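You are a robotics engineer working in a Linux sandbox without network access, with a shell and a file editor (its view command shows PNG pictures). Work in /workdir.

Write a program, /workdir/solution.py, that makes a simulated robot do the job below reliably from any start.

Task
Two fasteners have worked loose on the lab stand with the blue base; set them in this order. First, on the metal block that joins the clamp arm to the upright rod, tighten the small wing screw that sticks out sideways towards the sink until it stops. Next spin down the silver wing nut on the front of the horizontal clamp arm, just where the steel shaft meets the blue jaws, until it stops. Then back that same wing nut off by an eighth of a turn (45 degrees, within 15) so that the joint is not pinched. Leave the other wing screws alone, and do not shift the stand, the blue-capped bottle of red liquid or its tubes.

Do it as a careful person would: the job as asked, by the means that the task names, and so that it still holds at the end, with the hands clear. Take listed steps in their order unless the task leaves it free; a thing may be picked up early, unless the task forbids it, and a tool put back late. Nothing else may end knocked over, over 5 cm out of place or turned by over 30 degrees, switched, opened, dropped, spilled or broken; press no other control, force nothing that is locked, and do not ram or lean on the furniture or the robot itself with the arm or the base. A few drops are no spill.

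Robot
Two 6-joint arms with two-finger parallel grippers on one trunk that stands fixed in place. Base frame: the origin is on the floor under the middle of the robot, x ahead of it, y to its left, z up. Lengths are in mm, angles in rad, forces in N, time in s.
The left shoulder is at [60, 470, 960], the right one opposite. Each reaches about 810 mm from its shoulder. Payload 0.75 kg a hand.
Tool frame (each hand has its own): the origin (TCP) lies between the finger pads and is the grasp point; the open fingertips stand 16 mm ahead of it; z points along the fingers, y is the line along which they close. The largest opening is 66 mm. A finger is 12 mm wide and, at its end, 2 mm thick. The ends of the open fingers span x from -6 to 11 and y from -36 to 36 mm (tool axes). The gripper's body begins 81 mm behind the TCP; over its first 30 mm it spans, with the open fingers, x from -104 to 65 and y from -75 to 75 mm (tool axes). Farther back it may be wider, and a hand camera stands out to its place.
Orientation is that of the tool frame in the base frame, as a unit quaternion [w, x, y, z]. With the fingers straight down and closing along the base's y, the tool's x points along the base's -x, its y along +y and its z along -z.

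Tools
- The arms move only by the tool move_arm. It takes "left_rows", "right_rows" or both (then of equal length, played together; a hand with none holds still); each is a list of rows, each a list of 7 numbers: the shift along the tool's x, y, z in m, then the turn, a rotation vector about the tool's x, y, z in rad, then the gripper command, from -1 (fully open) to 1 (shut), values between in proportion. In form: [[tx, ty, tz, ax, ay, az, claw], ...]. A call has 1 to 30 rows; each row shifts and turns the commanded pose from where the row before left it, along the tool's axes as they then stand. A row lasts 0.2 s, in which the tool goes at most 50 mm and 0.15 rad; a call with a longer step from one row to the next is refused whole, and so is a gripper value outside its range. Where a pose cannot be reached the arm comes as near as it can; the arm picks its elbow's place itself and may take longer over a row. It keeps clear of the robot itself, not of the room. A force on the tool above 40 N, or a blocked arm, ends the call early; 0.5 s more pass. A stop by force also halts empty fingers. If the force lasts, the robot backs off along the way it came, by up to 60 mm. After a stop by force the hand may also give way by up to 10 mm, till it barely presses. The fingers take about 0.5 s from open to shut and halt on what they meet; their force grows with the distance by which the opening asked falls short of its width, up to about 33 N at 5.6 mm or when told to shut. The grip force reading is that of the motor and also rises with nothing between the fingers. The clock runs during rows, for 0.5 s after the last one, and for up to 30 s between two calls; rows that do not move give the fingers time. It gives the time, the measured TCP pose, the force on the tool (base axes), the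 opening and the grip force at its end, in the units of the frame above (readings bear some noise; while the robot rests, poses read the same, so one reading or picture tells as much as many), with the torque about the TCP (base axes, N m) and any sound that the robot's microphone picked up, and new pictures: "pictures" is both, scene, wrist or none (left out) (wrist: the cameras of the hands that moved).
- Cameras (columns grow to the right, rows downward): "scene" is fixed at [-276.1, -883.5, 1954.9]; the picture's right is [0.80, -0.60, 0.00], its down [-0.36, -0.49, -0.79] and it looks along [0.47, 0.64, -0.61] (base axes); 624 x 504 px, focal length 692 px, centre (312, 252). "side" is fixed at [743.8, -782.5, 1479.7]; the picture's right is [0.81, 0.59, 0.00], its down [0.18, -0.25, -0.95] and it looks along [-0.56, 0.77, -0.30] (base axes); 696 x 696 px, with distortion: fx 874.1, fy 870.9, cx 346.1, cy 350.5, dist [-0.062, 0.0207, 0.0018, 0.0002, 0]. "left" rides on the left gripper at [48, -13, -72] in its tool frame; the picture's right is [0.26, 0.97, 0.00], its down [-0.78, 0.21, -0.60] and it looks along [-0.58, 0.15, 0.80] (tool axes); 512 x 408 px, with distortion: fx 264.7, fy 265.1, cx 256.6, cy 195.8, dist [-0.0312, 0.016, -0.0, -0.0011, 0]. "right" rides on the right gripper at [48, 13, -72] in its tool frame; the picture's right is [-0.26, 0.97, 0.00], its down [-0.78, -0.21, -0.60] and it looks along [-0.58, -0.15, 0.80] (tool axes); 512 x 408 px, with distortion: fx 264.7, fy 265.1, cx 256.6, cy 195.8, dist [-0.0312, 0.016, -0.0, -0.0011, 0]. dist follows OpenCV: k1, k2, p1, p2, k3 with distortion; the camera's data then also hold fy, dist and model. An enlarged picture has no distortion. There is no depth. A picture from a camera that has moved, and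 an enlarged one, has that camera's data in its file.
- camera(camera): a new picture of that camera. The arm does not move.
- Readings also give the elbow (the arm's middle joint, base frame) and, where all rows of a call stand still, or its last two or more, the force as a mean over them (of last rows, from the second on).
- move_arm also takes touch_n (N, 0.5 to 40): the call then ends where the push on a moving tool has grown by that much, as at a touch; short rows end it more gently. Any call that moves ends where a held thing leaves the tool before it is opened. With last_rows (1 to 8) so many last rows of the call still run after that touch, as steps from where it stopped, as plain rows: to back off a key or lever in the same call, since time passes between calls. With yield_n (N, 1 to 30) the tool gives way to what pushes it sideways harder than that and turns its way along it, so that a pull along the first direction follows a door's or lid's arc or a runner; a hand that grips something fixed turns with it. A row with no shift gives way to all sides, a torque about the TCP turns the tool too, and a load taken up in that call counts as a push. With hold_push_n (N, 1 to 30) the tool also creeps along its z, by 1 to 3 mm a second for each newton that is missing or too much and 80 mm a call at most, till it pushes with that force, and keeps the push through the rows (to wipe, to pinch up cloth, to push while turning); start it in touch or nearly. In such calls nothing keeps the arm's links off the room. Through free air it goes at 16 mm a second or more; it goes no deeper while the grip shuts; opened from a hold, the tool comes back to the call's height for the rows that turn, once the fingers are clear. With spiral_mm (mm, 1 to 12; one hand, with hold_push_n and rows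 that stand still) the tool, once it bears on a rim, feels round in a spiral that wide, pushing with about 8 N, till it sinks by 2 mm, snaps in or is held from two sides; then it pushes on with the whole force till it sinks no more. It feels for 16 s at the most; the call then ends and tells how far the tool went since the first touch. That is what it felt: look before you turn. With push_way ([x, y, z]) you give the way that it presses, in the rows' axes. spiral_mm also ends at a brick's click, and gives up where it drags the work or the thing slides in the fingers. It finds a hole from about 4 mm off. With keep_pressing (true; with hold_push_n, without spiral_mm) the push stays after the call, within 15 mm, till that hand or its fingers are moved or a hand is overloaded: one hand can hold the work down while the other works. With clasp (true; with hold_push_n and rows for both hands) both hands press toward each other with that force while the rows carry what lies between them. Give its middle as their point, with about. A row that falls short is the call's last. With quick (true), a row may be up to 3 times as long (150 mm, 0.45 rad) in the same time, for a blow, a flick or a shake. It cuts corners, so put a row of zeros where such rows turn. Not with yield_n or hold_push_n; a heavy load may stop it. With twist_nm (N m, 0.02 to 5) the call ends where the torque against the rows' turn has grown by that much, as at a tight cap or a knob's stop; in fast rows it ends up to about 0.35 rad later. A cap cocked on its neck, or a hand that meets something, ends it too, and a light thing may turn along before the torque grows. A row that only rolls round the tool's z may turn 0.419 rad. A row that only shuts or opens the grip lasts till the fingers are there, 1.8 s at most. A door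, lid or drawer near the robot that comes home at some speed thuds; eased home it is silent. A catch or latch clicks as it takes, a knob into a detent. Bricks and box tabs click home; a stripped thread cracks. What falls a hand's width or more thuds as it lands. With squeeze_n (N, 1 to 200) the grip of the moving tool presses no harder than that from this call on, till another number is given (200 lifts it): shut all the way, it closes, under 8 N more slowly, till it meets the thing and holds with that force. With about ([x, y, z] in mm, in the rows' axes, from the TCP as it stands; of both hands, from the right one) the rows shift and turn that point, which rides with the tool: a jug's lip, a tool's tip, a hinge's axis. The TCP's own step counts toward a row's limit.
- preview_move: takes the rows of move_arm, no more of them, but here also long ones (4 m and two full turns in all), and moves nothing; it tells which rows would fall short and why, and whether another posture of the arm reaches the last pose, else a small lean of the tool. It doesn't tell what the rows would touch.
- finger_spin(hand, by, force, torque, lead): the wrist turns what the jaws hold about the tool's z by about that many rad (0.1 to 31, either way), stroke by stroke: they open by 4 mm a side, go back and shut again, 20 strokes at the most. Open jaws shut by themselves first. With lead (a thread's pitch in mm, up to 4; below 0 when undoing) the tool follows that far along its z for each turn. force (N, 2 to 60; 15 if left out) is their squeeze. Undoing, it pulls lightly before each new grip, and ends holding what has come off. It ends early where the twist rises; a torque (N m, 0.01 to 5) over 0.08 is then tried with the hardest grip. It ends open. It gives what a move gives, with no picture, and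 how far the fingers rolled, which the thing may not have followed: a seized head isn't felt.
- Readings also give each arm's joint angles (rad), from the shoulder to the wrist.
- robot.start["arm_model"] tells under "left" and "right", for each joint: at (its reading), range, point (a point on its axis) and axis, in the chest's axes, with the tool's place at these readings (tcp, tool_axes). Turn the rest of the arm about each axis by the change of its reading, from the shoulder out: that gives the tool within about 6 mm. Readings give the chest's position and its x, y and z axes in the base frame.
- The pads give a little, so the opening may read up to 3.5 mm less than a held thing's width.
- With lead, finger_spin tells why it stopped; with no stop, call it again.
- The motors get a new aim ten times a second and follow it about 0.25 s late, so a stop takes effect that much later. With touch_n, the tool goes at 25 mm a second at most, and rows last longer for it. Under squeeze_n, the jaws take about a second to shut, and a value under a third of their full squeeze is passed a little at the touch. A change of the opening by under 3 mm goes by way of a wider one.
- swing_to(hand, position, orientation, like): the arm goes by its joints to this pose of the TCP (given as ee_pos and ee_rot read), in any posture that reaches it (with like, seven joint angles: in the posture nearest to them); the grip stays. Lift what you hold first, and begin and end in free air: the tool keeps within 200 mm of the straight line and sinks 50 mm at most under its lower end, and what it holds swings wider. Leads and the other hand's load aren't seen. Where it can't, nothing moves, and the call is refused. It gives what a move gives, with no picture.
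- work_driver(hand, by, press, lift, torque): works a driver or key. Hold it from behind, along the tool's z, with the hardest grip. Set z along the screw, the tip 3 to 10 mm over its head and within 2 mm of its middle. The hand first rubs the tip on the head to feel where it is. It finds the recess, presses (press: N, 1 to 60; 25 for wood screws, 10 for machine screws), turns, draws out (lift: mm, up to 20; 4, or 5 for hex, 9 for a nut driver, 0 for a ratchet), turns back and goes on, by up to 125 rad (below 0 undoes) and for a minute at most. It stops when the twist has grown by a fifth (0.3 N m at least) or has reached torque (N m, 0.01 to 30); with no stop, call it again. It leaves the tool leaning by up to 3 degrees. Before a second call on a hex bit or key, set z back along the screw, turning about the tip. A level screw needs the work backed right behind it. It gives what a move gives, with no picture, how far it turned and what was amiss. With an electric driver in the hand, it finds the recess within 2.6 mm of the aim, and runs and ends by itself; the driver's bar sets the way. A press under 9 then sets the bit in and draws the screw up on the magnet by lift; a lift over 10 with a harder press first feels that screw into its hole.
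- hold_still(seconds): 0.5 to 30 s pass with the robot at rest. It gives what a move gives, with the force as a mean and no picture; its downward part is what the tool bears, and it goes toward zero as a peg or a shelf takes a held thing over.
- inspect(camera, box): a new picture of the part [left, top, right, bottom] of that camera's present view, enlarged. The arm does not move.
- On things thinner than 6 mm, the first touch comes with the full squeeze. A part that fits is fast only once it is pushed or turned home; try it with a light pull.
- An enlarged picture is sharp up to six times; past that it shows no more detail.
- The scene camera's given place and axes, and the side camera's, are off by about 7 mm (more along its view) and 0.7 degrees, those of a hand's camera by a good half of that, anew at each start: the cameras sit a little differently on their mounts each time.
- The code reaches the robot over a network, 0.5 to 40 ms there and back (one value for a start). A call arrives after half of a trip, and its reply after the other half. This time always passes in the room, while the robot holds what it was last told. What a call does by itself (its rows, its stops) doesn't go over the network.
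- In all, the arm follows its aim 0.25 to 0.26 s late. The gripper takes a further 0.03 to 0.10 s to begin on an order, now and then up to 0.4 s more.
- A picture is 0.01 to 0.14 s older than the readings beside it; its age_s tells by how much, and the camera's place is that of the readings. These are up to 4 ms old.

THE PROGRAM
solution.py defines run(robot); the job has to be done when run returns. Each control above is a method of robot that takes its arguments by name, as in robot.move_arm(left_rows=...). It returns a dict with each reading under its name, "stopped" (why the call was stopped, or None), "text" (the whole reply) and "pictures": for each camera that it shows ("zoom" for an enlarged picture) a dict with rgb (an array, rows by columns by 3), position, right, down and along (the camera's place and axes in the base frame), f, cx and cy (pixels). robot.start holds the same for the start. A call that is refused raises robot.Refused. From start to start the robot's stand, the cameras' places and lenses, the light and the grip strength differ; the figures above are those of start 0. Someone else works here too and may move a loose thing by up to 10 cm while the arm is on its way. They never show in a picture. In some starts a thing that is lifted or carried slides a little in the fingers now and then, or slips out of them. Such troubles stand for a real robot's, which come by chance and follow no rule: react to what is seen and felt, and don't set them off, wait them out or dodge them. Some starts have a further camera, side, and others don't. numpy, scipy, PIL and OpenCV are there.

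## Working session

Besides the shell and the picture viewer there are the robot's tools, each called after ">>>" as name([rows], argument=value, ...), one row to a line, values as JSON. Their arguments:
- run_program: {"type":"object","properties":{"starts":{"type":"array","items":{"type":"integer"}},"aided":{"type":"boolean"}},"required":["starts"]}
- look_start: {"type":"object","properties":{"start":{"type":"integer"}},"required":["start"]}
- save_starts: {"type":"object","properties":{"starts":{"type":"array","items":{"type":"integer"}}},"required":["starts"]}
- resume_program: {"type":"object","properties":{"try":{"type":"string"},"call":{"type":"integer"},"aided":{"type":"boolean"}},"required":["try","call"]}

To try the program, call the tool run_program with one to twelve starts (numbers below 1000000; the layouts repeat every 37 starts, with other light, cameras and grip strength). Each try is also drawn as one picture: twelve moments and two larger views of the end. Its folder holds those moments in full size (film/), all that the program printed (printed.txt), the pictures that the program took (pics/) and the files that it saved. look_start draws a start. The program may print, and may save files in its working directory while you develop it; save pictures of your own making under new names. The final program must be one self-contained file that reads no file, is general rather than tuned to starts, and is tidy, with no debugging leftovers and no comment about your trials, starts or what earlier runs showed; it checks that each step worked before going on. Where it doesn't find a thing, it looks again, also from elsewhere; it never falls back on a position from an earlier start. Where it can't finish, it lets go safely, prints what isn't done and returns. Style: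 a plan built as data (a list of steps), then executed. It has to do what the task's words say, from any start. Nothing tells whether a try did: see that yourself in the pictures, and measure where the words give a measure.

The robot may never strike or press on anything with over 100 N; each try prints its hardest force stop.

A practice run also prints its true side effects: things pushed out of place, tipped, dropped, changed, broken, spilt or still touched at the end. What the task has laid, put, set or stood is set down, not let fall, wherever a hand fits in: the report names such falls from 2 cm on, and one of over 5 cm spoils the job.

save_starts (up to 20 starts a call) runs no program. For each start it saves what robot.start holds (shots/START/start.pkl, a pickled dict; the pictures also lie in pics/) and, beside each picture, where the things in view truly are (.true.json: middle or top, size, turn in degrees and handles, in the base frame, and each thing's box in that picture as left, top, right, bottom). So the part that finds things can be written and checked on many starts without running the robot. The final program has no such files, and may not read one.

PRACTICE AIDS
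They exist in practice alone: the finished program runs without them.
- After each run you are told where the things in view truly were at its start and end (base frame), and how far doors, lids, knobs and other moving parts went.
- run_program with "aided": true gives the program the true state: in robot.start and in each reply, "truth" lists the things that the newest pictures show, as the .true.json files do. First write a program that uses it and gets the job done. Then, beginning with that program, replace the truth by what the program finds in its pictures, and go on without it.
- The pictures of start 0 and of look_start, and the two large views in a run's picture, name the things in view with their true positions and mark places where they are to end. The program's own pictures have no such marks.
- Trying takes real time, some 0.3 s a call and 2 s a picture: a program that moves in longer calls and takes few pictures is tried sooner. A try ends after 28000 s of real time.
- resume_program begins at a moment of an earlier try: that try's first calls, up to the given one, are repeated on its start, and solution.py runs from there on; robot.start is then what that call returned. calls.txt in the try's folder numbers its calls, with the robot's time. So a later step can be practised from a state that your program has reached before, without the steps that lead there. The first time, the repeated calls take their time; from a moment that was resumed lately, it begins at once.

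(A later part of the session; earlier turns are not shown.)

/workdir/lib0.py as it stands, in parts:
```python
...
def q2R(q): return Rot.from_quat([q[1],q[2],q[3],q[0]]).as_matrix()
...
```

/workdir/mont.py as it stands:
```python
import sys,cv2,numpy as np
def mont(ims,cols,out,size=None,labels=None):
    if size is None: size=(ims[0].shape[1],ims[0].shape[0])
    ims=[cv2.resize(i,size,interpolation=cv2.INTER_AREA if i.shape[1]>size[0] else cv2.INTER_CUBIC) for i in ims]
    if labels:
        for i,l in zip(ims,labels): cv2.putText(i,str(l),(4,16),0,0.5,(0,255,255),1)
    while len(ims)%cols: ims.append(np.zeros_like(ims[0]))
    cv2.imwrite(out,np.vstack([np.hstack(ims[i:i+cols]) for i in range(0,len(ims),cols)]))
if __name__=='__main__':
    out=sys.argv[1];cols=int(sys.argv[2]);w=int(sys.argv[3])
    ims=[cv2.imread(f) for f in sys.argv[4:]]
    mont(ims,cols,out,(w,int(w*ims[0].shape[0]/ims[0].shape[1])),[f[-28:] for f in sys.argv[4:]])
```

View /workdir/v/a.png

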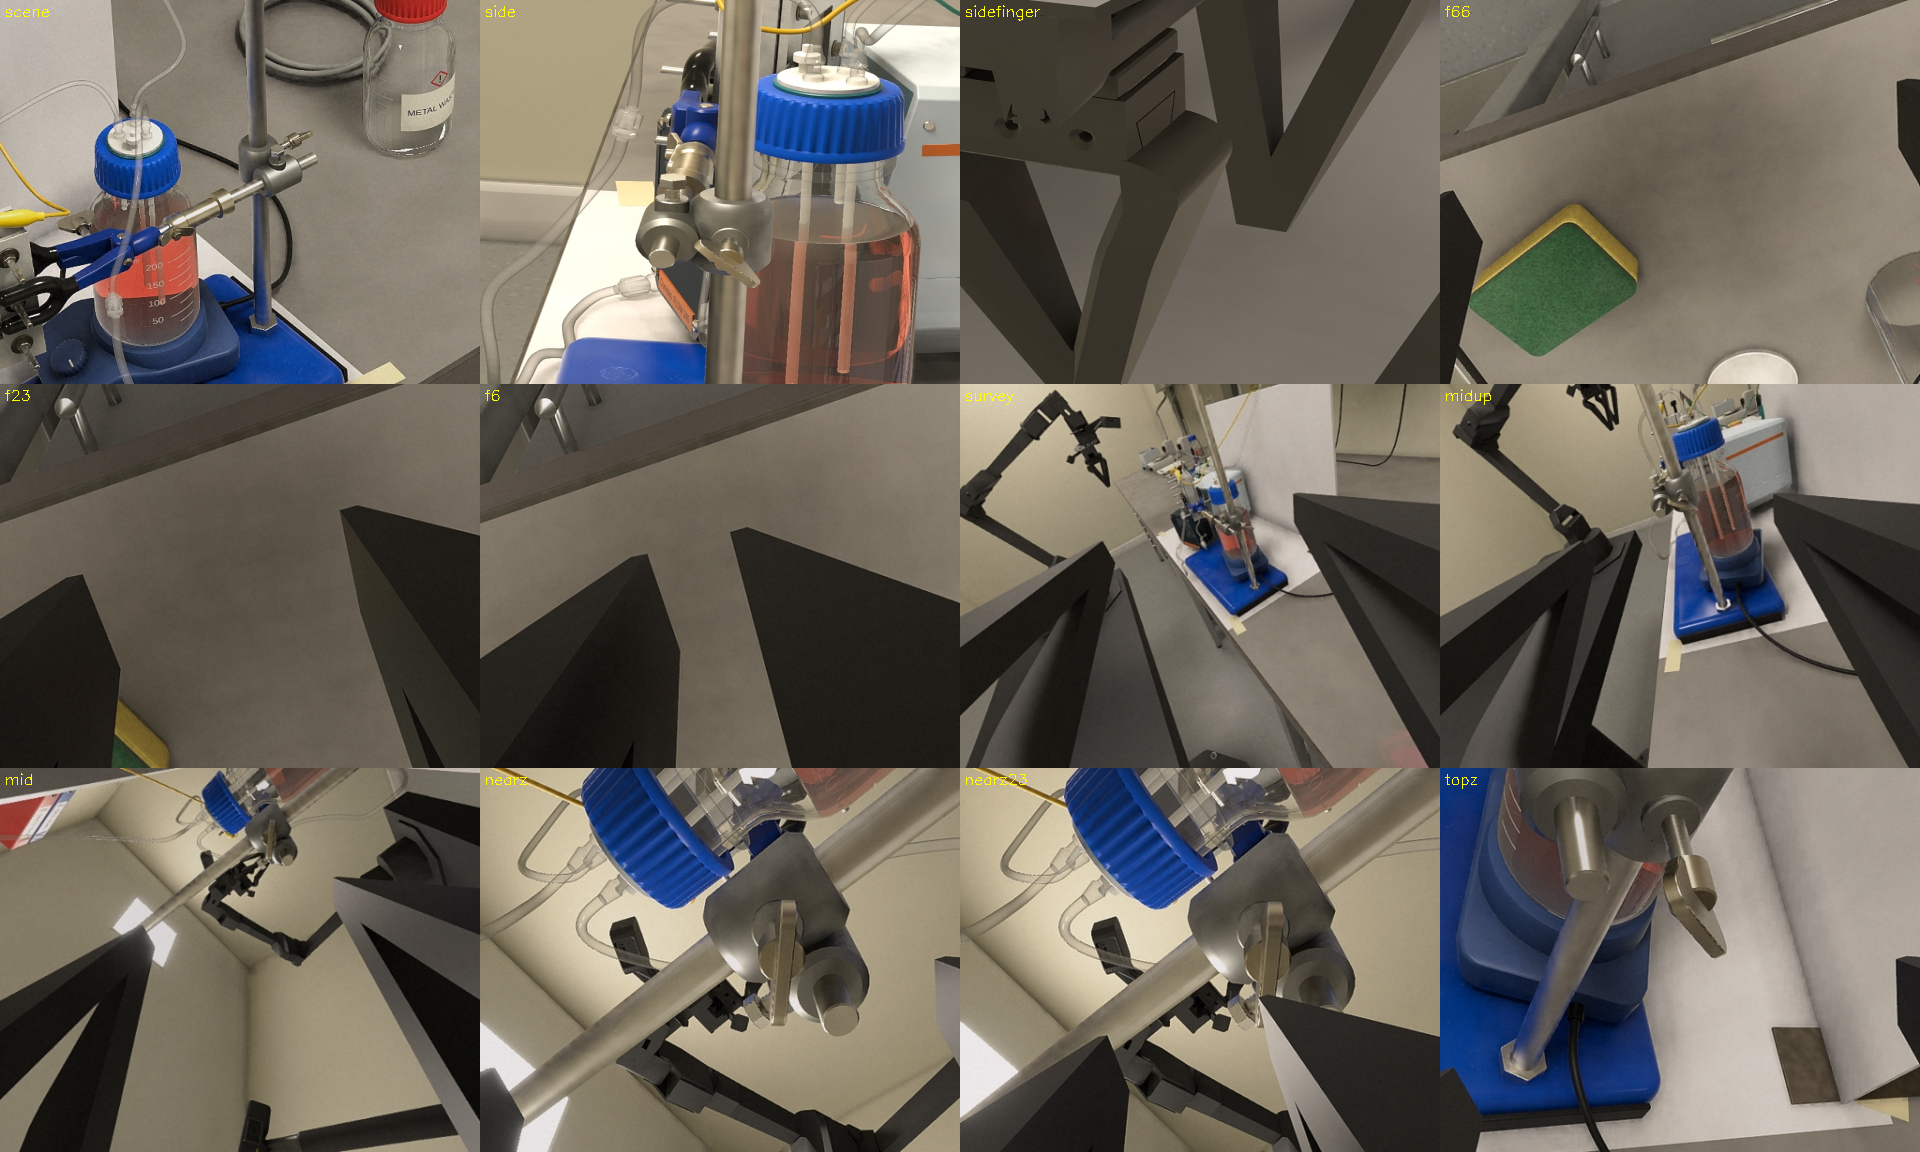

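View /workdir/v/b.png

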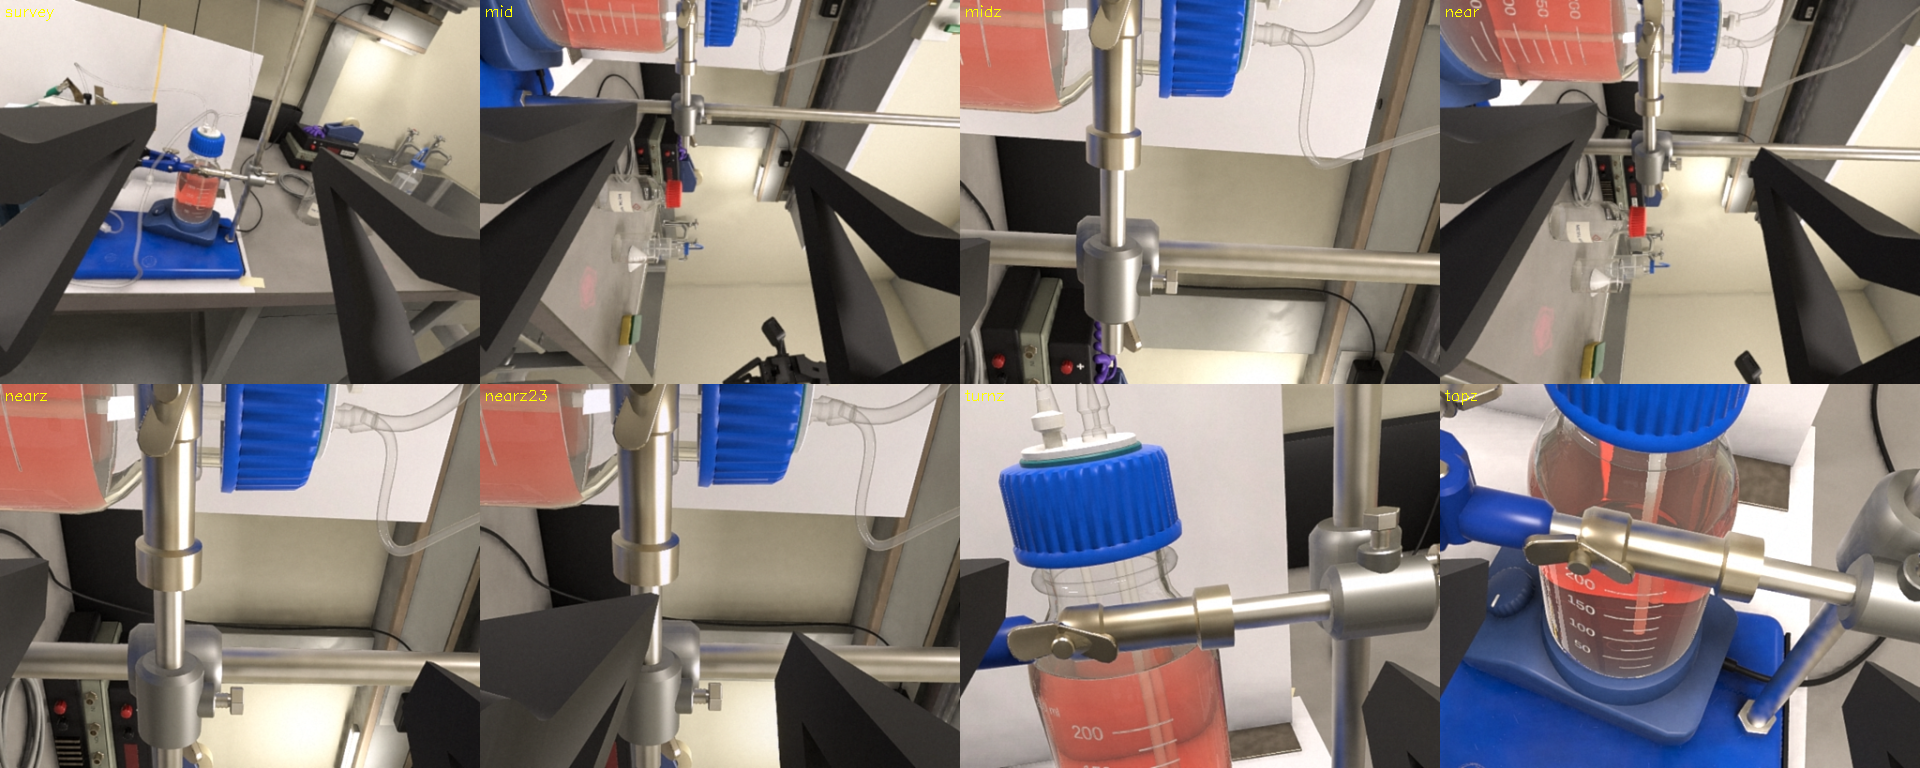

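```bash
cd /workdir; cat > t.py <<'E'
import pickle,cv2,numpy as np
from mont import mont
L=pickle.load(open('runs/004_start2/log.pkl','rb'))
for e in L:
    t=[t for t in e[-1].get('truth',[]) if t['name']=='magnetic stirrer']
    if t: print(t);break
ims=[];lab=[]
for s in (0,1,18):
    P=pickle.load(open(f'runs/005_start{s}/pics.pkl','rb'))
    for p in P:
        if (s,p['tag'],p['hand']) in [(18,'side','right'),(0,'side','right'),(0,'topz','right'),(18,'turnz','left'),(1,'nearz','left'),(18,'scene','right')]:
            im=p['cam']['rgb'][:,:,::-1];im=cv2.resize(im,None,fx=640/im.shape[1],fy=640/im.shape[1],interpolation=cv2.INTER_CUBIC)
            c=np.zeros((520,640,3),np.uint8);c[:min(520,len(im))]=im[:520];ims.append(c);lab.append(f"{s} {p['tag']} f={p['cam']['f']*640/p['cam']['rgb'].shape[1]:.0f} d={np.linalg.norm(p['cam']['position']-p['S']):.0f}")
mont(ims,3,'v/a.png',None,lab)
E
python3 t.py
```

```text
[{'name': 'magnetic stirrer', 'centre': [479.0, 113.0, 941.0], 'size': [130.0, 83.0, 40.0], 'yaw': -105.0, 'tilt': 0, 'foot_top_z': [921.0, 961.0]}]
```

View /workdir/v/a.png

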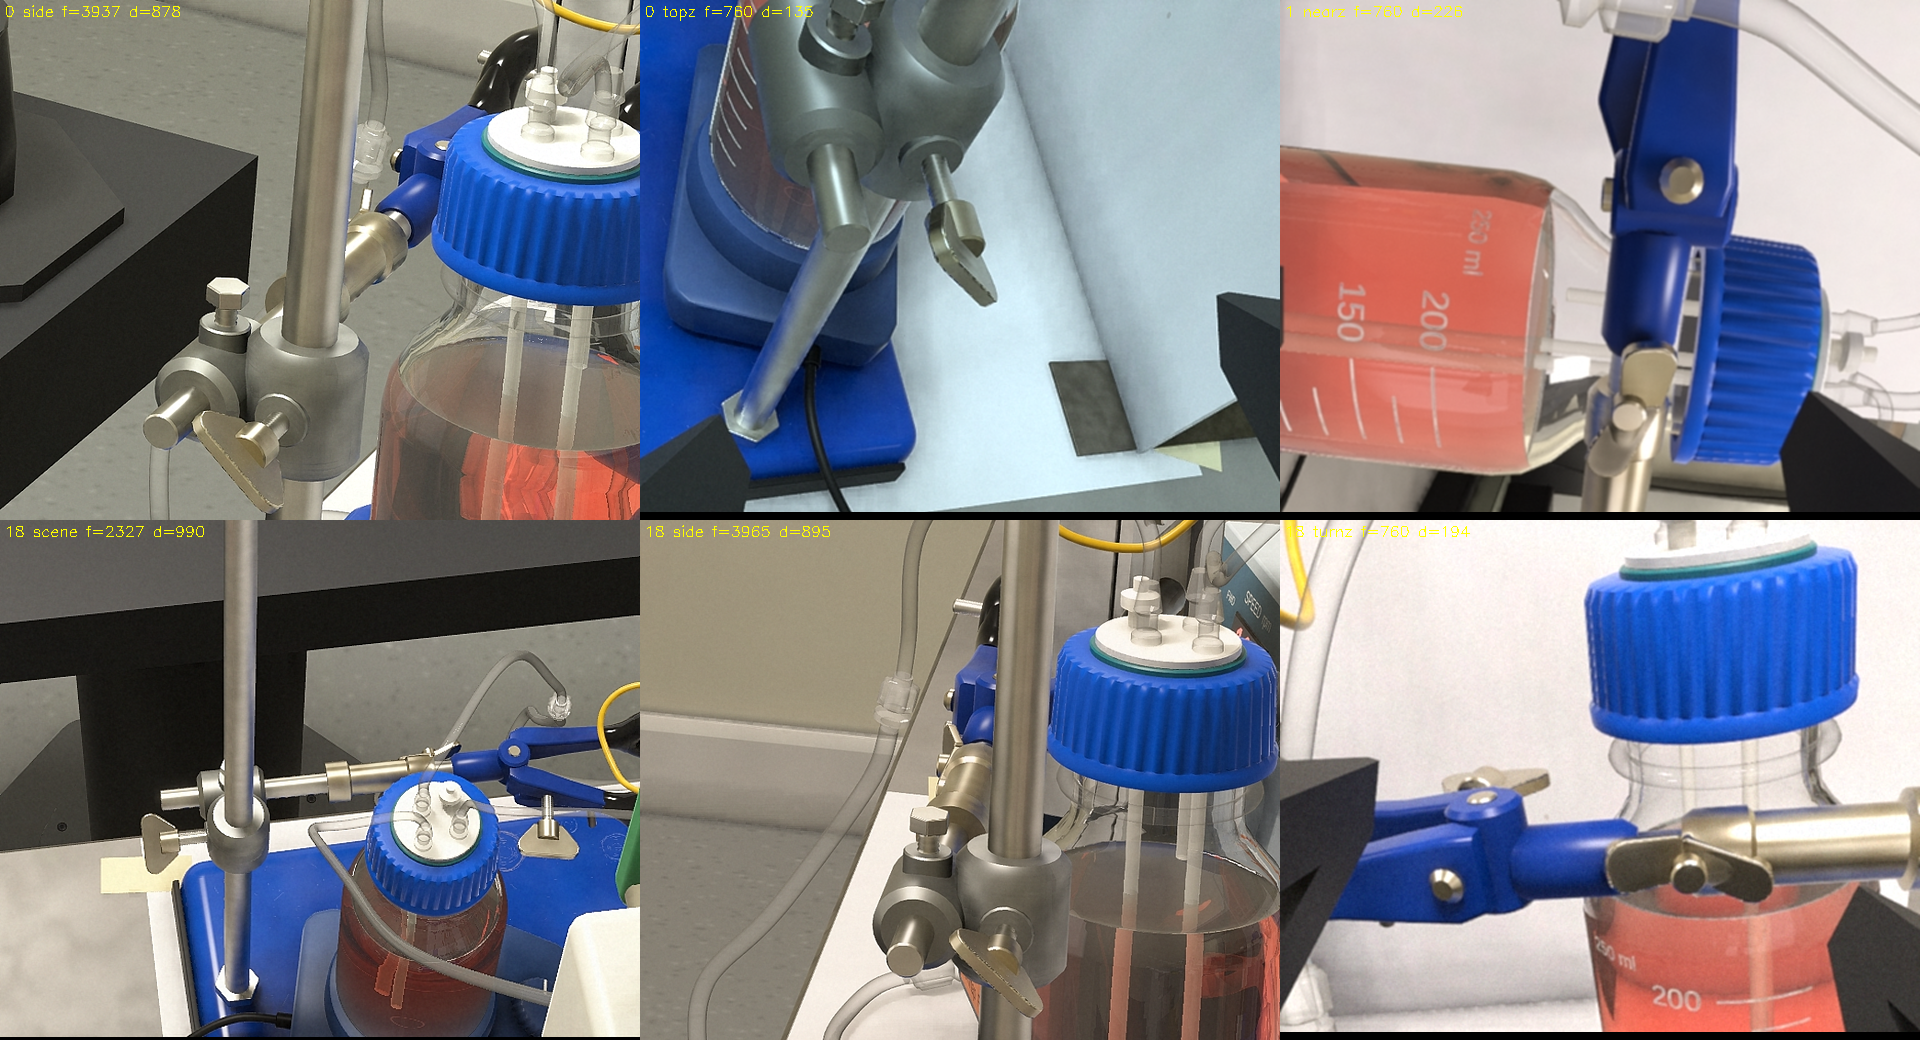

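```bash
cd /workdir; cat > vis.py <<'E'
import cv2, numpy as np
from scipy.spatial import ConvexHull
from scipy.spatial.transform import Rotation as Rot

def pose(R=np.eye(3), p=(0,0,0)):
    T=np.eye(4);T[:3,:3]=R;T[:3,3]=p;return T
def turn(w): return Rot.from_rotvec(w).as_matrix()
def apply(T,P): return np.asarray(P,float)@T[:3,:3].T+T[:3,3]
inv=np.linalg.inv
def unit(v):
    v=np.asarray(v,float);return v/np.maximum(np.linalg.norm(v,axis=-1,keepdims=True),1e-9)
def frame(z,x):
    z=unit(z);x=unit(np.asarray(x,float)-z*(z@x));return np.column_stack([x,np.cross(z,x),z])
def lathe(origin,axis,profile,n=24):
    R=frame(axis,[1,.0,0] if abs(unit(axis)[0])<.9 else [0,1.,0]);a=np.arange(n)*2*np.pi/n
    return np.vstack([np.column_stack([r*np.cos(a),r*np.sin(a),np.full(n,t)]) for t,r in profile])@R.T+origin

class Shape:
    def __init__(s,solids,spacing=1.0):
        s.names=list(solids);s.V=np.vstack(list(solids.values()));rows=[];s.planes=[];base=0
        for k,V in enumerate(solids.values()):
            h=ConvexHull(V);s.planes.append(np.unique(h.equations.round(5),axis=0))
            for f,(tri,nb) in enumerate(zip(h.simplices,h.neighbors)):
                for j,g in enumerate(nb):
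                    n1,n2=h.equations[f,:3],h.equations[g,:3]
                    if g<f or n1@n2>.9995: continue
                    a,b=np.delete(tri,j);L=np.linalg.norm(V[a]-V[b]);n=max(1,int(round(L/(spacing*(1 if L<60 else 2.5)))))
                    for t in (np.arange(n)+.5)/n: rows.append([k,a+base,b+base,t,*n1,*n2])
            base+=len(V)
        rows=np.array(rows);s.part=rows[:,0].astype(int);s.a=rows[:,1].astype(int);s.b=rows[:,2].astype(int);s.t=rows[:,3:4];s.n1=rows[:,4:7];s.n2=rows[:,7:]
        s.P=s.V[s.a]*(1-s.t)+s.V[s.b]*s.t;s.D=unit(s.V[s.b]-s.V[s.a]);s.crease=(s.n1*s.n2).sum(1)<.85
    def hides(s,eye,P,grow=-.08):
        out=np.zeros(len(P),bool)
        for E in s.planes:
            e=E[:,:3]@eye+E[:,3]-grow;d=(P-eye)@E[:,:3].T;d[np.abs(d)<1e-9]=1e-9
            t=-e/d
            out|=np.maximum(np.where(d<0,t,0).max(1),0)<np.minimum(np.where(d>0,t,1).min(1),1)
        return out
    def seen(s,pic,T,gap=3.,blockers=()):
        eye=inv(T)[:3,3];ray=unit(eye-s.P);f1=(ray*s.n1).sum(1)>0;f2=(ray*s.n2).sum(1)>0
        i=np.flatnonzero((f1!=f2)|(f1&f2&s.crease));Q=apply(T,s.P[i]);i=i[Q[:,2]>15];Q=Q[Q[:,2]>15]
        u=pic.project(Q);d=pic.project(Q+.1*s.D[i]@T[:3,:3].T)-u
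        ok=pic.holds(u,4)&(np.linalg.norm(d,axis=1)*Q[:,2]/pic.f[0]>.02);i,u,d,Q=i[ok],u[ok],unit(d[ok]),Q[ok]
        ok=~s.hides(eye,s.P[i])
        for sh,Tb in blockers: ok&=~sh.hides(inv(Tb)[:3,3],apply(inv(Tb),Q),1.)
        i,u,d=i[ok],u[ok],d[ok]
        cell=np.column_stack([u//gap,(np.arctan2(d[:,1],d[:,0])%np.pi)//.8]);k=np.unique(cell,axis=0,return_index=True)[1]
        return i[k],u[k],np.column_stack([-d[k,1],d[k,0]]),np.where((f1!=f2)[i[k]],1.,.6)

class Picture:
    def __init__(s,c):
        s.f=np.array([c['f'],c.get('fy',c['f'])]);s.c=np.array([c['cx'],c['cy']]);rgb=np.asarray(c['rgb'],np.uint8)
        if c.get('dist') is not None:
            K=np.array([[s.f[0],0,s.c[0]],[0,s.f[1],s.c[1]],[0,0,1]]);rgb=cv2.undistort(rgb,K,np.asarray(c['dist'],float))
        s.rgb=rgb;s.size=np.array(rgb.shape[1::-1])
        s.place=pose(Rot.from_matrix(np.column_stack([c['right'],c['down'],c['along']])).as_matrix(),c['position'])
        im=cv2.GaussianBlur(np.log(rgb.astype(np.float32)+40),(0,0),.9)
        gx=cv2.Sobel(im,-1,1,0)/8;gy=cv2.Sobel(im,-1,0,1)/8
        s.J=np.dstack([(gx*gx-gy*gy).mean(2),(2*gx*gy).mean(2),(gx*gx+gy*gy).mean(2)])
    def project(s,Q): return Q[...,:2]/Q[...,2:]*s.f+s.c
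    def holds(s,u,m=0): return ((u>m)&(u<s.size-1-m)).all(-1)
    def crossings(s,u,n,reach):
        d=np.arange(-reach-.5,reach+.6,.5);xy=(u[:,None]+d[None,:,None]*n[:,None]).astype(np.float32)
        J=cv2.remap(s.J,xy[...,0],xy[...,1],cv2.INTER_CUBIC)
        al=J[...,0]*(n[:,:1]**2-n[:,1:]**2)+J[...,1]*2*n[:,:1]*n[:,1:];tr=np.maximum(J[...,2],1e-9)
        g=np.sqrt(np.maximum((al+tr)/2,0));l,m,r=g[:,:-2],g[:,1:-1],g[:,2:]
        peak=(m>=l)&(m>r)
        w=peak*m**2/(m**2+.015**2)*np.clip((al/tr)[:,1:-1]*2.5-1.3,0,1)*(.6+.4*np.tanh(m/.08))
        return d[1:-1]+np.clip(.25*(r-l)/np.maximum(2*m-l-r,1e-9),-.25,.25),w

def match(pic,u,n,sig):
    d,w=pic.crossings(u,n,np.ceil(2.5*sig));k=w*np.exp(-d**2/(2*sig**2));tot=k.sum(1)
    return (k*d).sum(1)/(tot+1e-9),tot/(tot+.25),k.max(1)

def refine(shape,pic,T,sigs=(5,4,3,2.2,1.6,1.2,1,1,1),focus=None,rot_sd=.03,blockers=(),only=None):
    T=T.copy();T0=T.copy();q=0
    for it,sig in enumerate(sigs):
        if it%3==0:
            i,u,n,wt=shape.seen(pic,T,blockers=blockers)
            if only is not None: k=np.isin(shape.part[i],only);i,n,wt=i[k],n[k],wt[k]
            if len(i)<20: return T,0
        Q=apply(T,shape.P[i]);u=pic.project(Q);c=Q.mean(0) if focus is None else apply(T,focus)
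        d,w,hit=match(pic,u,n,sig);w=w*wt;q=(hit*wt).sum()/wt.sum()
        nf=n*pic.f;G=np.column_stack([nf,-(nf*Q[:,:2]).sum(1)/Q[:,2]])/Q[:,2:]
        A=np.hstack([G,np.cross(Q-c,G)]);W=w/(sig**2*4)
        prior=np.r_[[1/10.**2]*3,[1/rot_sd**2]*3];off=np.r_[0,0,0,Rot.from_matrix(T[:3,:3]@T0[:3,:3].T).as_rotvec()]
        x=np.linalg.solve((A.T*W)@A+np.diag(prior),(A.T*W)@d-prior*off)
        T=pose(turn(x[3:]),c+x[:3]-turn(x[3:])@c)@T
    return T,q

def search(shape,pic,T,focus,span,depth,rolls=(0,),top=6,blur=2.,blockers=()):
    i,u,n,wt=shape.seen(pic,T,gap=6.,blockers=blockers)
    F=cv2.GaussianBlur(pic.J[...,:2]/(pic.J[...,2:]+.03**2),(0,0),blur);F[[0,-1]]=0;F[:,[0,-1]]=0
    c=apply(T,focus);B=frame(c,[1,0,0]);step=1.6*blur*c[2]/pic.f[0]
    g=np.arange(-(span//step),span//step+1)*step;gz=np.arange(-(depth//(4*step)),depth//(4*step)+1)*4*step
    sh=(np.stack(np.meshgrid(g,g,[0]),-1).reshape(-1,3)@B.T).astype(np.float32);found=[]
    for r in rolls:
        Tr=pose(turn(B[:,2]*r))@T;a=2*(np.arctan2(n[:,1],n[:,0])+r);e=np.column_stack([np.cos(a),np.sin(a)])*wt[:,None]/wt.sum()
        for z in gz:
            xy=pic.project((apply(Tr,shape.P[i])+z*B[:,2]).astype(np.float32)[None]+sh[:,None]).astype(np.float32)
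            sc=(cv2.remap(F,xy,None,cv2.INTER_NEAREST).reshape(len(sh),-1)@e.ravel()).reshape(len(g),-1)
            for k in np.flatnonzero((sc>=cv2.dilate(sc,np.ones((3,3))))&(sc>.7*sc.max())):
                found.append((sc.flat[k],pose(p=sh[k]+z*B[:,2])@Tr))
    found.sort(key=lambda x:-x[0])
    return [f[1] for f in found[:top]]

def draw(shape,pic,T,im=None,sc=1,col=(0,255,0),blockers=()):
    if im is None: im=cv2.resize(pic.rgb[:,:,::-1],None,fx=sc,fy=sc,interpolation=cv2.INTER_CUBIC)
    i,u,n,wt=shape.seen(pic,T,gap=2,blockers=blockers)
    for p in (u+.5)*sc-.5: cv2.circle(im,(int(round(p[0])),int(round(p[1]))),1 if sc>1 else 0,col,-1) if sc>1 else cv2.rectangle(im,(int(p[0]),int(p[1])),(int(p[0])+1,int(p[1])+1),col)
    return im
E
cat > geo.py <<'E'
from vis import *
import pickle,glob
G0=dict(rod_r=6,vb_r=13,vb_r2=10.5,vb_z0=-16,vb_z1=16,vb_ch=3,
 hb_x=-20,hb_z=0,hb_y0=-14,hb_y1=14,hb_r=10,hb_r2=8,hb_ch=2.5,
 ax=-20,az=0,adx=.055,adz=.02,sh_y0=-30,sh_r=4,c1_y0=40,c1_y1=50,c1_r=8.3,sl_r=6.4,c2_y0=75,c2_y1=83,c2_y2=86,c2_r=7.3,c2_r2=5,bt_y0=94,bt_y1=96,bt_y2=114,bt_r=6.7,bt_r0=4.8,
 ni_r=5.5,ni_y=-14,sc_r=2.4,hub_r=4.3,hub_y0=-25.5,hub_y1=-32,
 pa_t=1.4,pa_y0=-26,pa_w0=5,pa_y1=-36,pa_w1=13.5,pa_y2=-39,pa_w2=13.7,pa_y3=-41.5,pa_w3=11.5,pa_a=40,
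 nx=-21.5,ny=86.4,nz=1,n_a=10,n_w=4.7,n_l=13.3,n_sl=.36,n_t=1.6,n_c=3,st_r=2.6,st_h=5,
 b_x=71.5,b_y0=-20,b_y1=250,b_z=-154,b_c=8,
 hx_y=0,hx_r=5.5,hx_z=13.5,n_dy=0,n_dz=0)
def solids(g,sa=None,na=None):
    globals().update(g);S={}
    Z=[0,0,1];Y=[0,1,0];A=[adx,1,adz];o=[ax,0,az]
    S['rod']=lathe([0,0,0],Z,[(-148,rod_r),(326,rod_r)])
    S['vb']=lathe([0,0,0],Z,[(vb_z0,vb_r2),(vb_z0+vb_ch,vb_r),(vb_z1-vb_ch,vb_r),(vb_z1,vb_r2)])
    S['hb']=lathe([hb_x,0,hb_z],Y,[(hb_y0,hb_r2),(hb_y0+hb_ch,hb_r),(hb_y1-hb_ch,hb_r),(hb_y1,hb_r2)])
    S['hx']=lathe([hb_x,hx_y,0],Z,[(0,hx_r),(hx_z,hx_r)])
    S['shaft']=lathe(o,A,[(sh_y0,sh_r),(45,sh_r)])
    S['neck']=lathe(o,A,[(80,sh_r),(100,sh_r)])
    S['c1']=lathe(o,A,[(c1_y0,c1_r),(c1_y1,c1_r)])
    S['sl']=lathe(o,A,[(45,sl_r),(80,sl_r)])
    S['c2']=lathe(o,A,[(c2_y0,c2_r),(c2_y1,c2_r),(c2_y2,c2_r2)])
    S['bt']=lathe(o,A,[(bt_y0,bt_r0),(bt_y1,bt_r),(bt_y2,bt_r)])
    S['ni']=lathe([0,0,0],Y,[(ni_y,ni_r),(-5,ni_r)])
    S['sc']=lathe([0,0,0],Y,[(-28,sc_r),(-10,sc_r)])
    S['hub']=lathe([0,0,0],Y,[(hub_y1,hub_r),(hub_y0,hub_r)])
    P=np.array([[sx*w,y,t] for sx in(-1,1) for t in(-pa_t,pa_t) for w,y in[(pa_w0,pa_y0),(pa_w1,pa_y1),(pa_w2,pa_y2),(pa_w3,pa_y3)]])
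    S['pa']=P@turn([0,np.radians(pa_a if sa is None else sa),0]).T
    Rt=turn([0,n_dz,n_dy]);Rn=Rt@turn([np.radians(n_a if na is None else na),0,0])
    for sg in(-1,1):
        P=np.array([[-(l*n_sl)+t,sg*l,sz*w] for sz in(-1,1) for t in(0,n_t) for l,w in[(0,n_w),(n_l-n_c,n_w),(n_l-.29*n_c,n_w-.29*n_c),(n_l,n_w-n_c)]])
        S['wing%d'%sg]=P@Rn.T+[nx,ny,nz]
    S['stud']=lathe([nx,ny,nz],Rt@[-1,0,0],[(-2,st_r),(st_h,st_r)],16)
    S['base']=np.array([[sx*(b_x-cx),y+sy*cy,z] for sx in(-1,1) for y,sy in[(b_y0,1),(b_y1,-1)] for cx,cy in[(0,b_c),(b_c,0)] for z in(b_z-12,b_z)])
    return S
def stand(S):
    R=turn([0,0,np.radians(1.15)]);return pose(R,np.array(S)+[-.3,35,0])
def views():
    V=[]
    for f in sorted(glob.glob('runs/005_*/pics.pkl')):
        for p in pickle.load(open(f,'rb')):
            if p['tag'][0]=='f' or p['tag']=='sidefinger' or p['tag']=='nearz23': continue
            V.append(dict(name=f.split('/')[1][9:]+p['hand'][0]+p['tag'],cam=p['cam'],S=p['S'],hand=p['hand'],tag=p['tag']))
    for k,e in enumerate(pickle.load(open('runs/004_start2/log.pkl','rb'))):
        if e[0]=='zoom': V.append(dict(name='2%s%d'%(e[1][0],k),cam=e[-1]['pictures']['zoom'],S=np.array([449,-11,1075.]),hand=e[1],tag='z4'))
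    return V
E
cat > t.py <<'E'
from geo import *
from mont import mont
import time
sh=Shape(solids(G0));print(len(sh.P))
V=[v for v in views() if v['tag'] in('scene','side')];ims=[];lab=[];out={}
for v in V:
    pic=Picture(v['cam']);T=inv(pic.place)@stand(v['S']);t=time.time()
    c=search(sh,pic,T,[0,0,0],25,0,blur=2.5)
    T,q=max((refine(sh,pic,t_,rot_sd=.002) for t_ in c),key=lambda x:x[1]);out[v['name']]=T
    ims.append(draw(sh,pic,T));lab.append(v['name']+' %.2f'%q);print(lab[-1],time.time()-t)
mont(ims,4,'v/a.png',(480,410),lab)
E
python3 t.py
```

```text
12922
0rscene 0.41 0.27043986320495605
0rside 0.30 0.44995760917663574
1rscene 0.41 0.22972536087036133
1rside 0.36 0.38128232955932617
18rscene 0.51 0.28703951835632324
18rside 0.26 0.45539283752441406
5rscene 0.38 0.17316579818725586
5rside 0.24 0.5831735134124756
```

View /workdir/v/a.png

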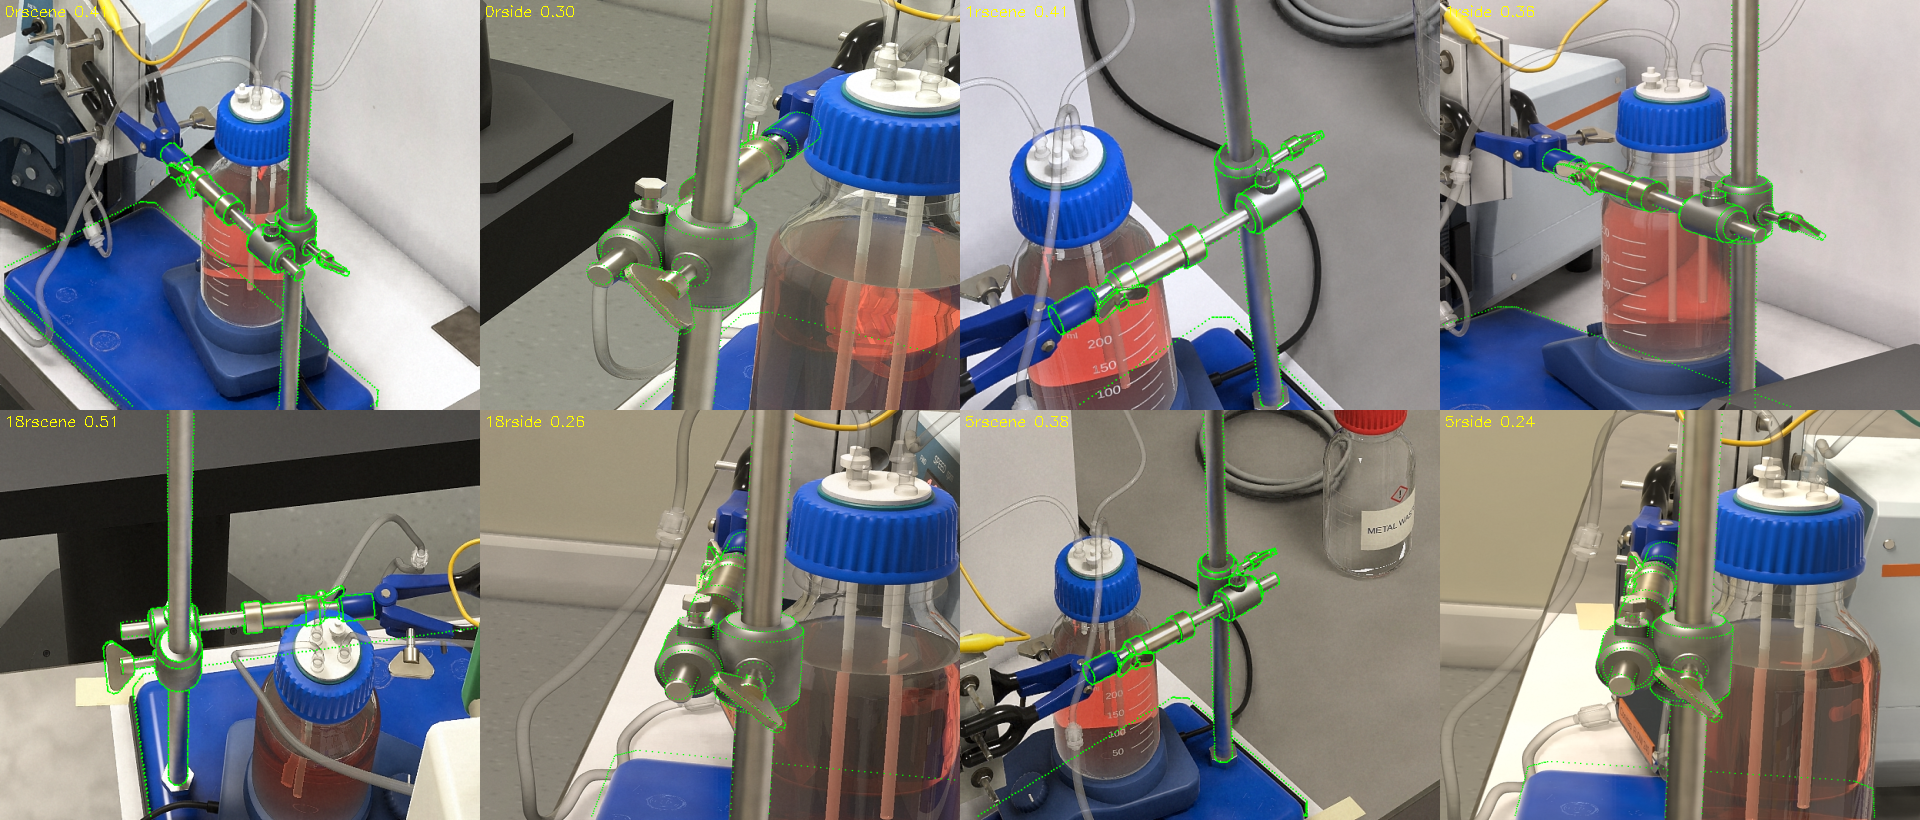

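```bash
cd /workdir; cat > t.py <<'E'
from geo import *
np.set_printoptions(precision=1,suppress=True)
P=pickle.load(open('runs/005_start5/pics.pkl','rb'))
for tag,pts in [('f23',[(340,127,1),(360,225,1),(413,384,1),(480,365,1),(82,191,-1),(120,286,-1),(112,384,-1)]),('midup',[(334,109,1),(337,140,1),(462,384,1),(480,300,1),(142,157,-1),(152,178,-1),(75,384,-1)])]:
    p=[p for p in P if p['tag']==tag and p['hand']=='right'][0];pic=Picture(p['cam']);M=inv(pose(p['rot'],p['pos']))@pic.place
    for u,v,sg in pts:
        d=M[:3,:3]@np.r_[(np.array([u,v])*512/480-pic.c)/pic.f,1];t=(sg*p['w']/2-M[1,3])/d[1];print(tag,u,v,M[:3,3]+t*d)
p=[p for p in P if p['tag']=='mid' and p['hand']=='left'][0]
a=(255*(p['cam']['rgb'][:,:,::-1]/255.)**.55).astype(np.uint8)
b=(255*(cv2.imread('runs/003_start0/pics/010_right.png')/255.)**.55).astype(np.uint8)
c=(255*(cv2.imread('shots/5/pics/000_side.png')[440:680,40:340]/255.)**.55).astype(np.uint8)
from mont import mont
mont([a,b,c],3,'v/a.png',(600,478))
E
python3 t.py
```

```text
f23 340 127 [-15.3  11.4  71.9]
f23 360 225 [-21.4  11.4  51.1]
f23 413 384 [ 158.6   11.4 -205. ]
f23 480 365 [ 60.6  11.4 -86. ]
f23 82 191 [ 13.7 -11.4   6.9]
f23 120 286 [  3.4 -11.4   6.7]
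f23 112 384 [  1.5 -11.4  -6. ]
midup 334 109 [14.8 32.8  0.8]
midup 337 140 [ 5.2 32.8 -1.1]
midup 462 384 [ -6.   32.8 -60.4]
midup 480 300 [ 12.3  32.8 -56.8]
midup 142 157 [ 13.2 -32.8   3.9]
midup 152 178 [  4.7 -32.8   2.6]
midup 75 384 [ -0.6 -32.8 -57.3]
```

View /workdir/v/a.png

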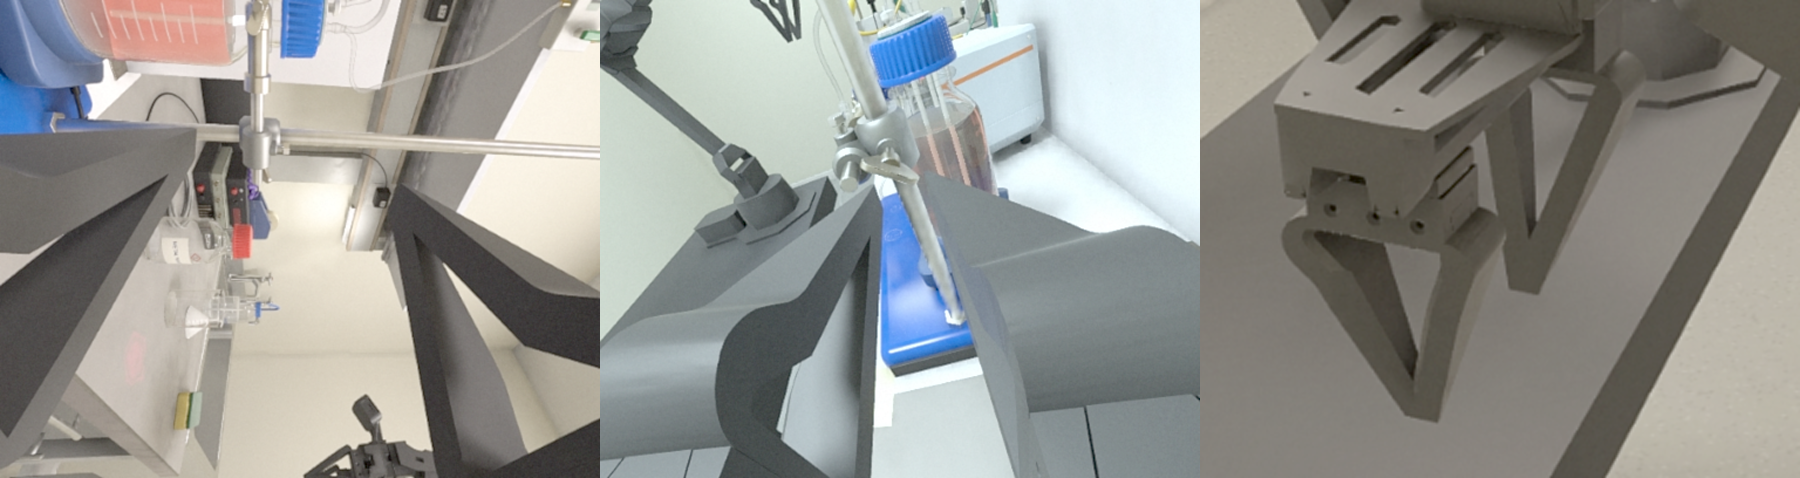

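```bash
cd /workdir; cat > t.py <<'E'
from geo import *
from scipy.optimize import least_squares
np.set_printoptions(precision=2,suppress=True)
P=pickle.load(open('runs/005_start5/pics.pkl','rb'))
obs=[('f23',1,0,340,127),('f23',1,1,360,225),('f23',1,2,357,122),('f23',-1,0,82,191),('f23',-1,1,120,286),('f23',-1,2,67,193),('f6',1,0,251,149),('f6',1,2,268,143),('f6',-1,0,167,171),('f6',-1,1,200,267),('f6',-1,2,152,173),('midup',1,0,334,109),('midup',1,1,337,140),('midup',-1,0,142,157),('midup',-1,1,153,180),('f66',1,0,458,82),('f66',1,1,459,148),('f66',-1,0,14,191),('f66',-1,1,43,241)]
pics={}
for t in set(o[0] for o in obs):
    p=[p for p in P if p['tag']==t and p['hand']=='right'][0];pic=Picture(p['cam']);pics[t]=(pic,inv(pic.place)@pose(p['rot'],p['pos']),p['w']);print(t,pic.f,p['w'],inv(pics[t][1])[:3,3])
def f(x):
    r=[]
    for t,sg,k,u,v in obs:
        pic,T,w=pics[t];X=x[3*k:3*k+3]*[1,sg,1]+[0,sg*w/2,0]
        r+=list(pic.project(apply(T,X+[0,x[9],0]))-np.array([u,v])*512/480)
    return r
s=least_squares(f,[8,0,16,-4,0,16,8,2,16,0]);print(s.x,np.abs(s.fun).max())
for st in (0,1,2,3,4,5):
    s=pickle.load(open(f'shots/{st}/start.pkl','rb'))
    for h in('left','right'):
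        from lib0 import q2R
        pic=Picture(s['pictures'][h]);M=inv(pose(q2R(s[h+'_ee_rot']),s[h+'_ee_pos']))@pic.place;print(st,h,M[:3,3],M[:3,2],pic.f,pic.c)
E
python3 t.py
```

```text
f23 [1037.2 1037.2] 22.8 [ 48.68  12.85 -71.43]
f6 [1037.2 1037.2] 7.5 [ 48.68  12.95 -71.53]
midup [264.7 265.1] 65.6 [ 47.78  12.4  -72.28]
f66 [610.2 610.2] 66.0 [ 48.7   12.85 -71.43]
[14.83 -0.05  4.09  5.32 -0.24  3.52 14.78  1.38  4.62  0.83] 7.801460917462293
0 left [ 48.94 -12.95 -73.64] [-0.58  0.15  0.8 ] [264.7 265.1] [256.6 195.8]
0 right [ 48.03  13.   -72.11] [-0.58 -0.15  0.8 ] [264.7 265.1] [256.6 195.8]
1 left [ 47.79 -12.7  -73.02] [-0.58  0.15  0.8 ] [264.7 265.1] [256.6 195.8]
1 right [ 48.33  12.64 -72.19] [-0.58 -0.15  0.8 ] [264.7 265.1] [256.6 195.8]
2 left [ 47.22 -12.46 -73.75] [-0.58  0.15  0.8 ] [264.7 265.1] [256.6 195.8]
2 right [ 48.48  12.35 -71.79] [-0.58 -0.15  0.8 ] [264.7 265.1] [256.6 195.8]
3 left [ 49.02 -13.65 -73.84] [-0.58  0.15  0.8 ] [264.7 265.1] [256.6 195.8]
3 right [ 48.43  13.26 -71.84] [-0.58 -0.15  0.8 ] [264.7 265.1] [256.6 195.8]
4 left [ 49.12 -12.35 -73.63] [-0.58  0.15  0.8 ] [264.7 265.1] [256.6 195.8]
4 right [ 47.92  13.29 -71.92] [-0.58 -0.15  0.8 ] [264.7 265.1] [256.6 195.8]
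5 left [ 47.67 -13.71 -74.02] [-0.58  0.15  0.8 ] [264.7 265.1] [256.6 195.8]
5 right [ 48.7   12.85 -71.43] [-0.58 -0.15  0.8 ] [264.7 265.1] [256.6 195.8]
```

```bash
cd /workdir; cat > fing.py <<'E'
from vis import *
from lib0 import q2R
import pickle,glob
F0=dict(x1=7.5,x0=-2.5,th=1.6,x1r=14.,x0r=-7.,yi=0.,yo=13.,yo0=13.,gap=0.,dz=0.,x1o=0.)
def fsolids(g,w):
    S={}
    for sg in(-1,1):
        y=w/2+g['gap']
        S[sg]=np.array([[g['x1'],y,16],[g['x0'],y,16+g['dz']],[g['x1'],y+g['th'],16],[g['x0'],y+g['th'],16+g['dz']],[g['x1r'],y+g['yi'],-10],[g['x0r'],y+g['yi'],-10],[g['x1r']+g['x1o'],y+g['yo'],-10],[g['x0r'],y+g['yo'],-10]])*[1,sg,1]
    return S
E
cat > t.py <<'E'
from fing import *
from mont import mont
np.set_printoptions(precision=1,suppress=True)
ims=[];lab=[]
for st in range(10):
    s=pickle.load(open(f'shots/{st}/start.pkl','rb'))
    for h in('left','right'):
        pic=Picture(s['pictures'][h]);T0=inv(pic.place)@pose(q2R(s[h+'_ee_rot']),s[h+'_ee_pos'])
        sh=Shape(fsolids(F0,s[h+'_gripper_width']))
        ims.append(draw(sh,pic,T0)[90:250,90:420]);lab.append(f'{st}{h}')
mont(ims,5,'v/a.png',None,lab)
E
python3 t.py
```

```text
(no output)
```

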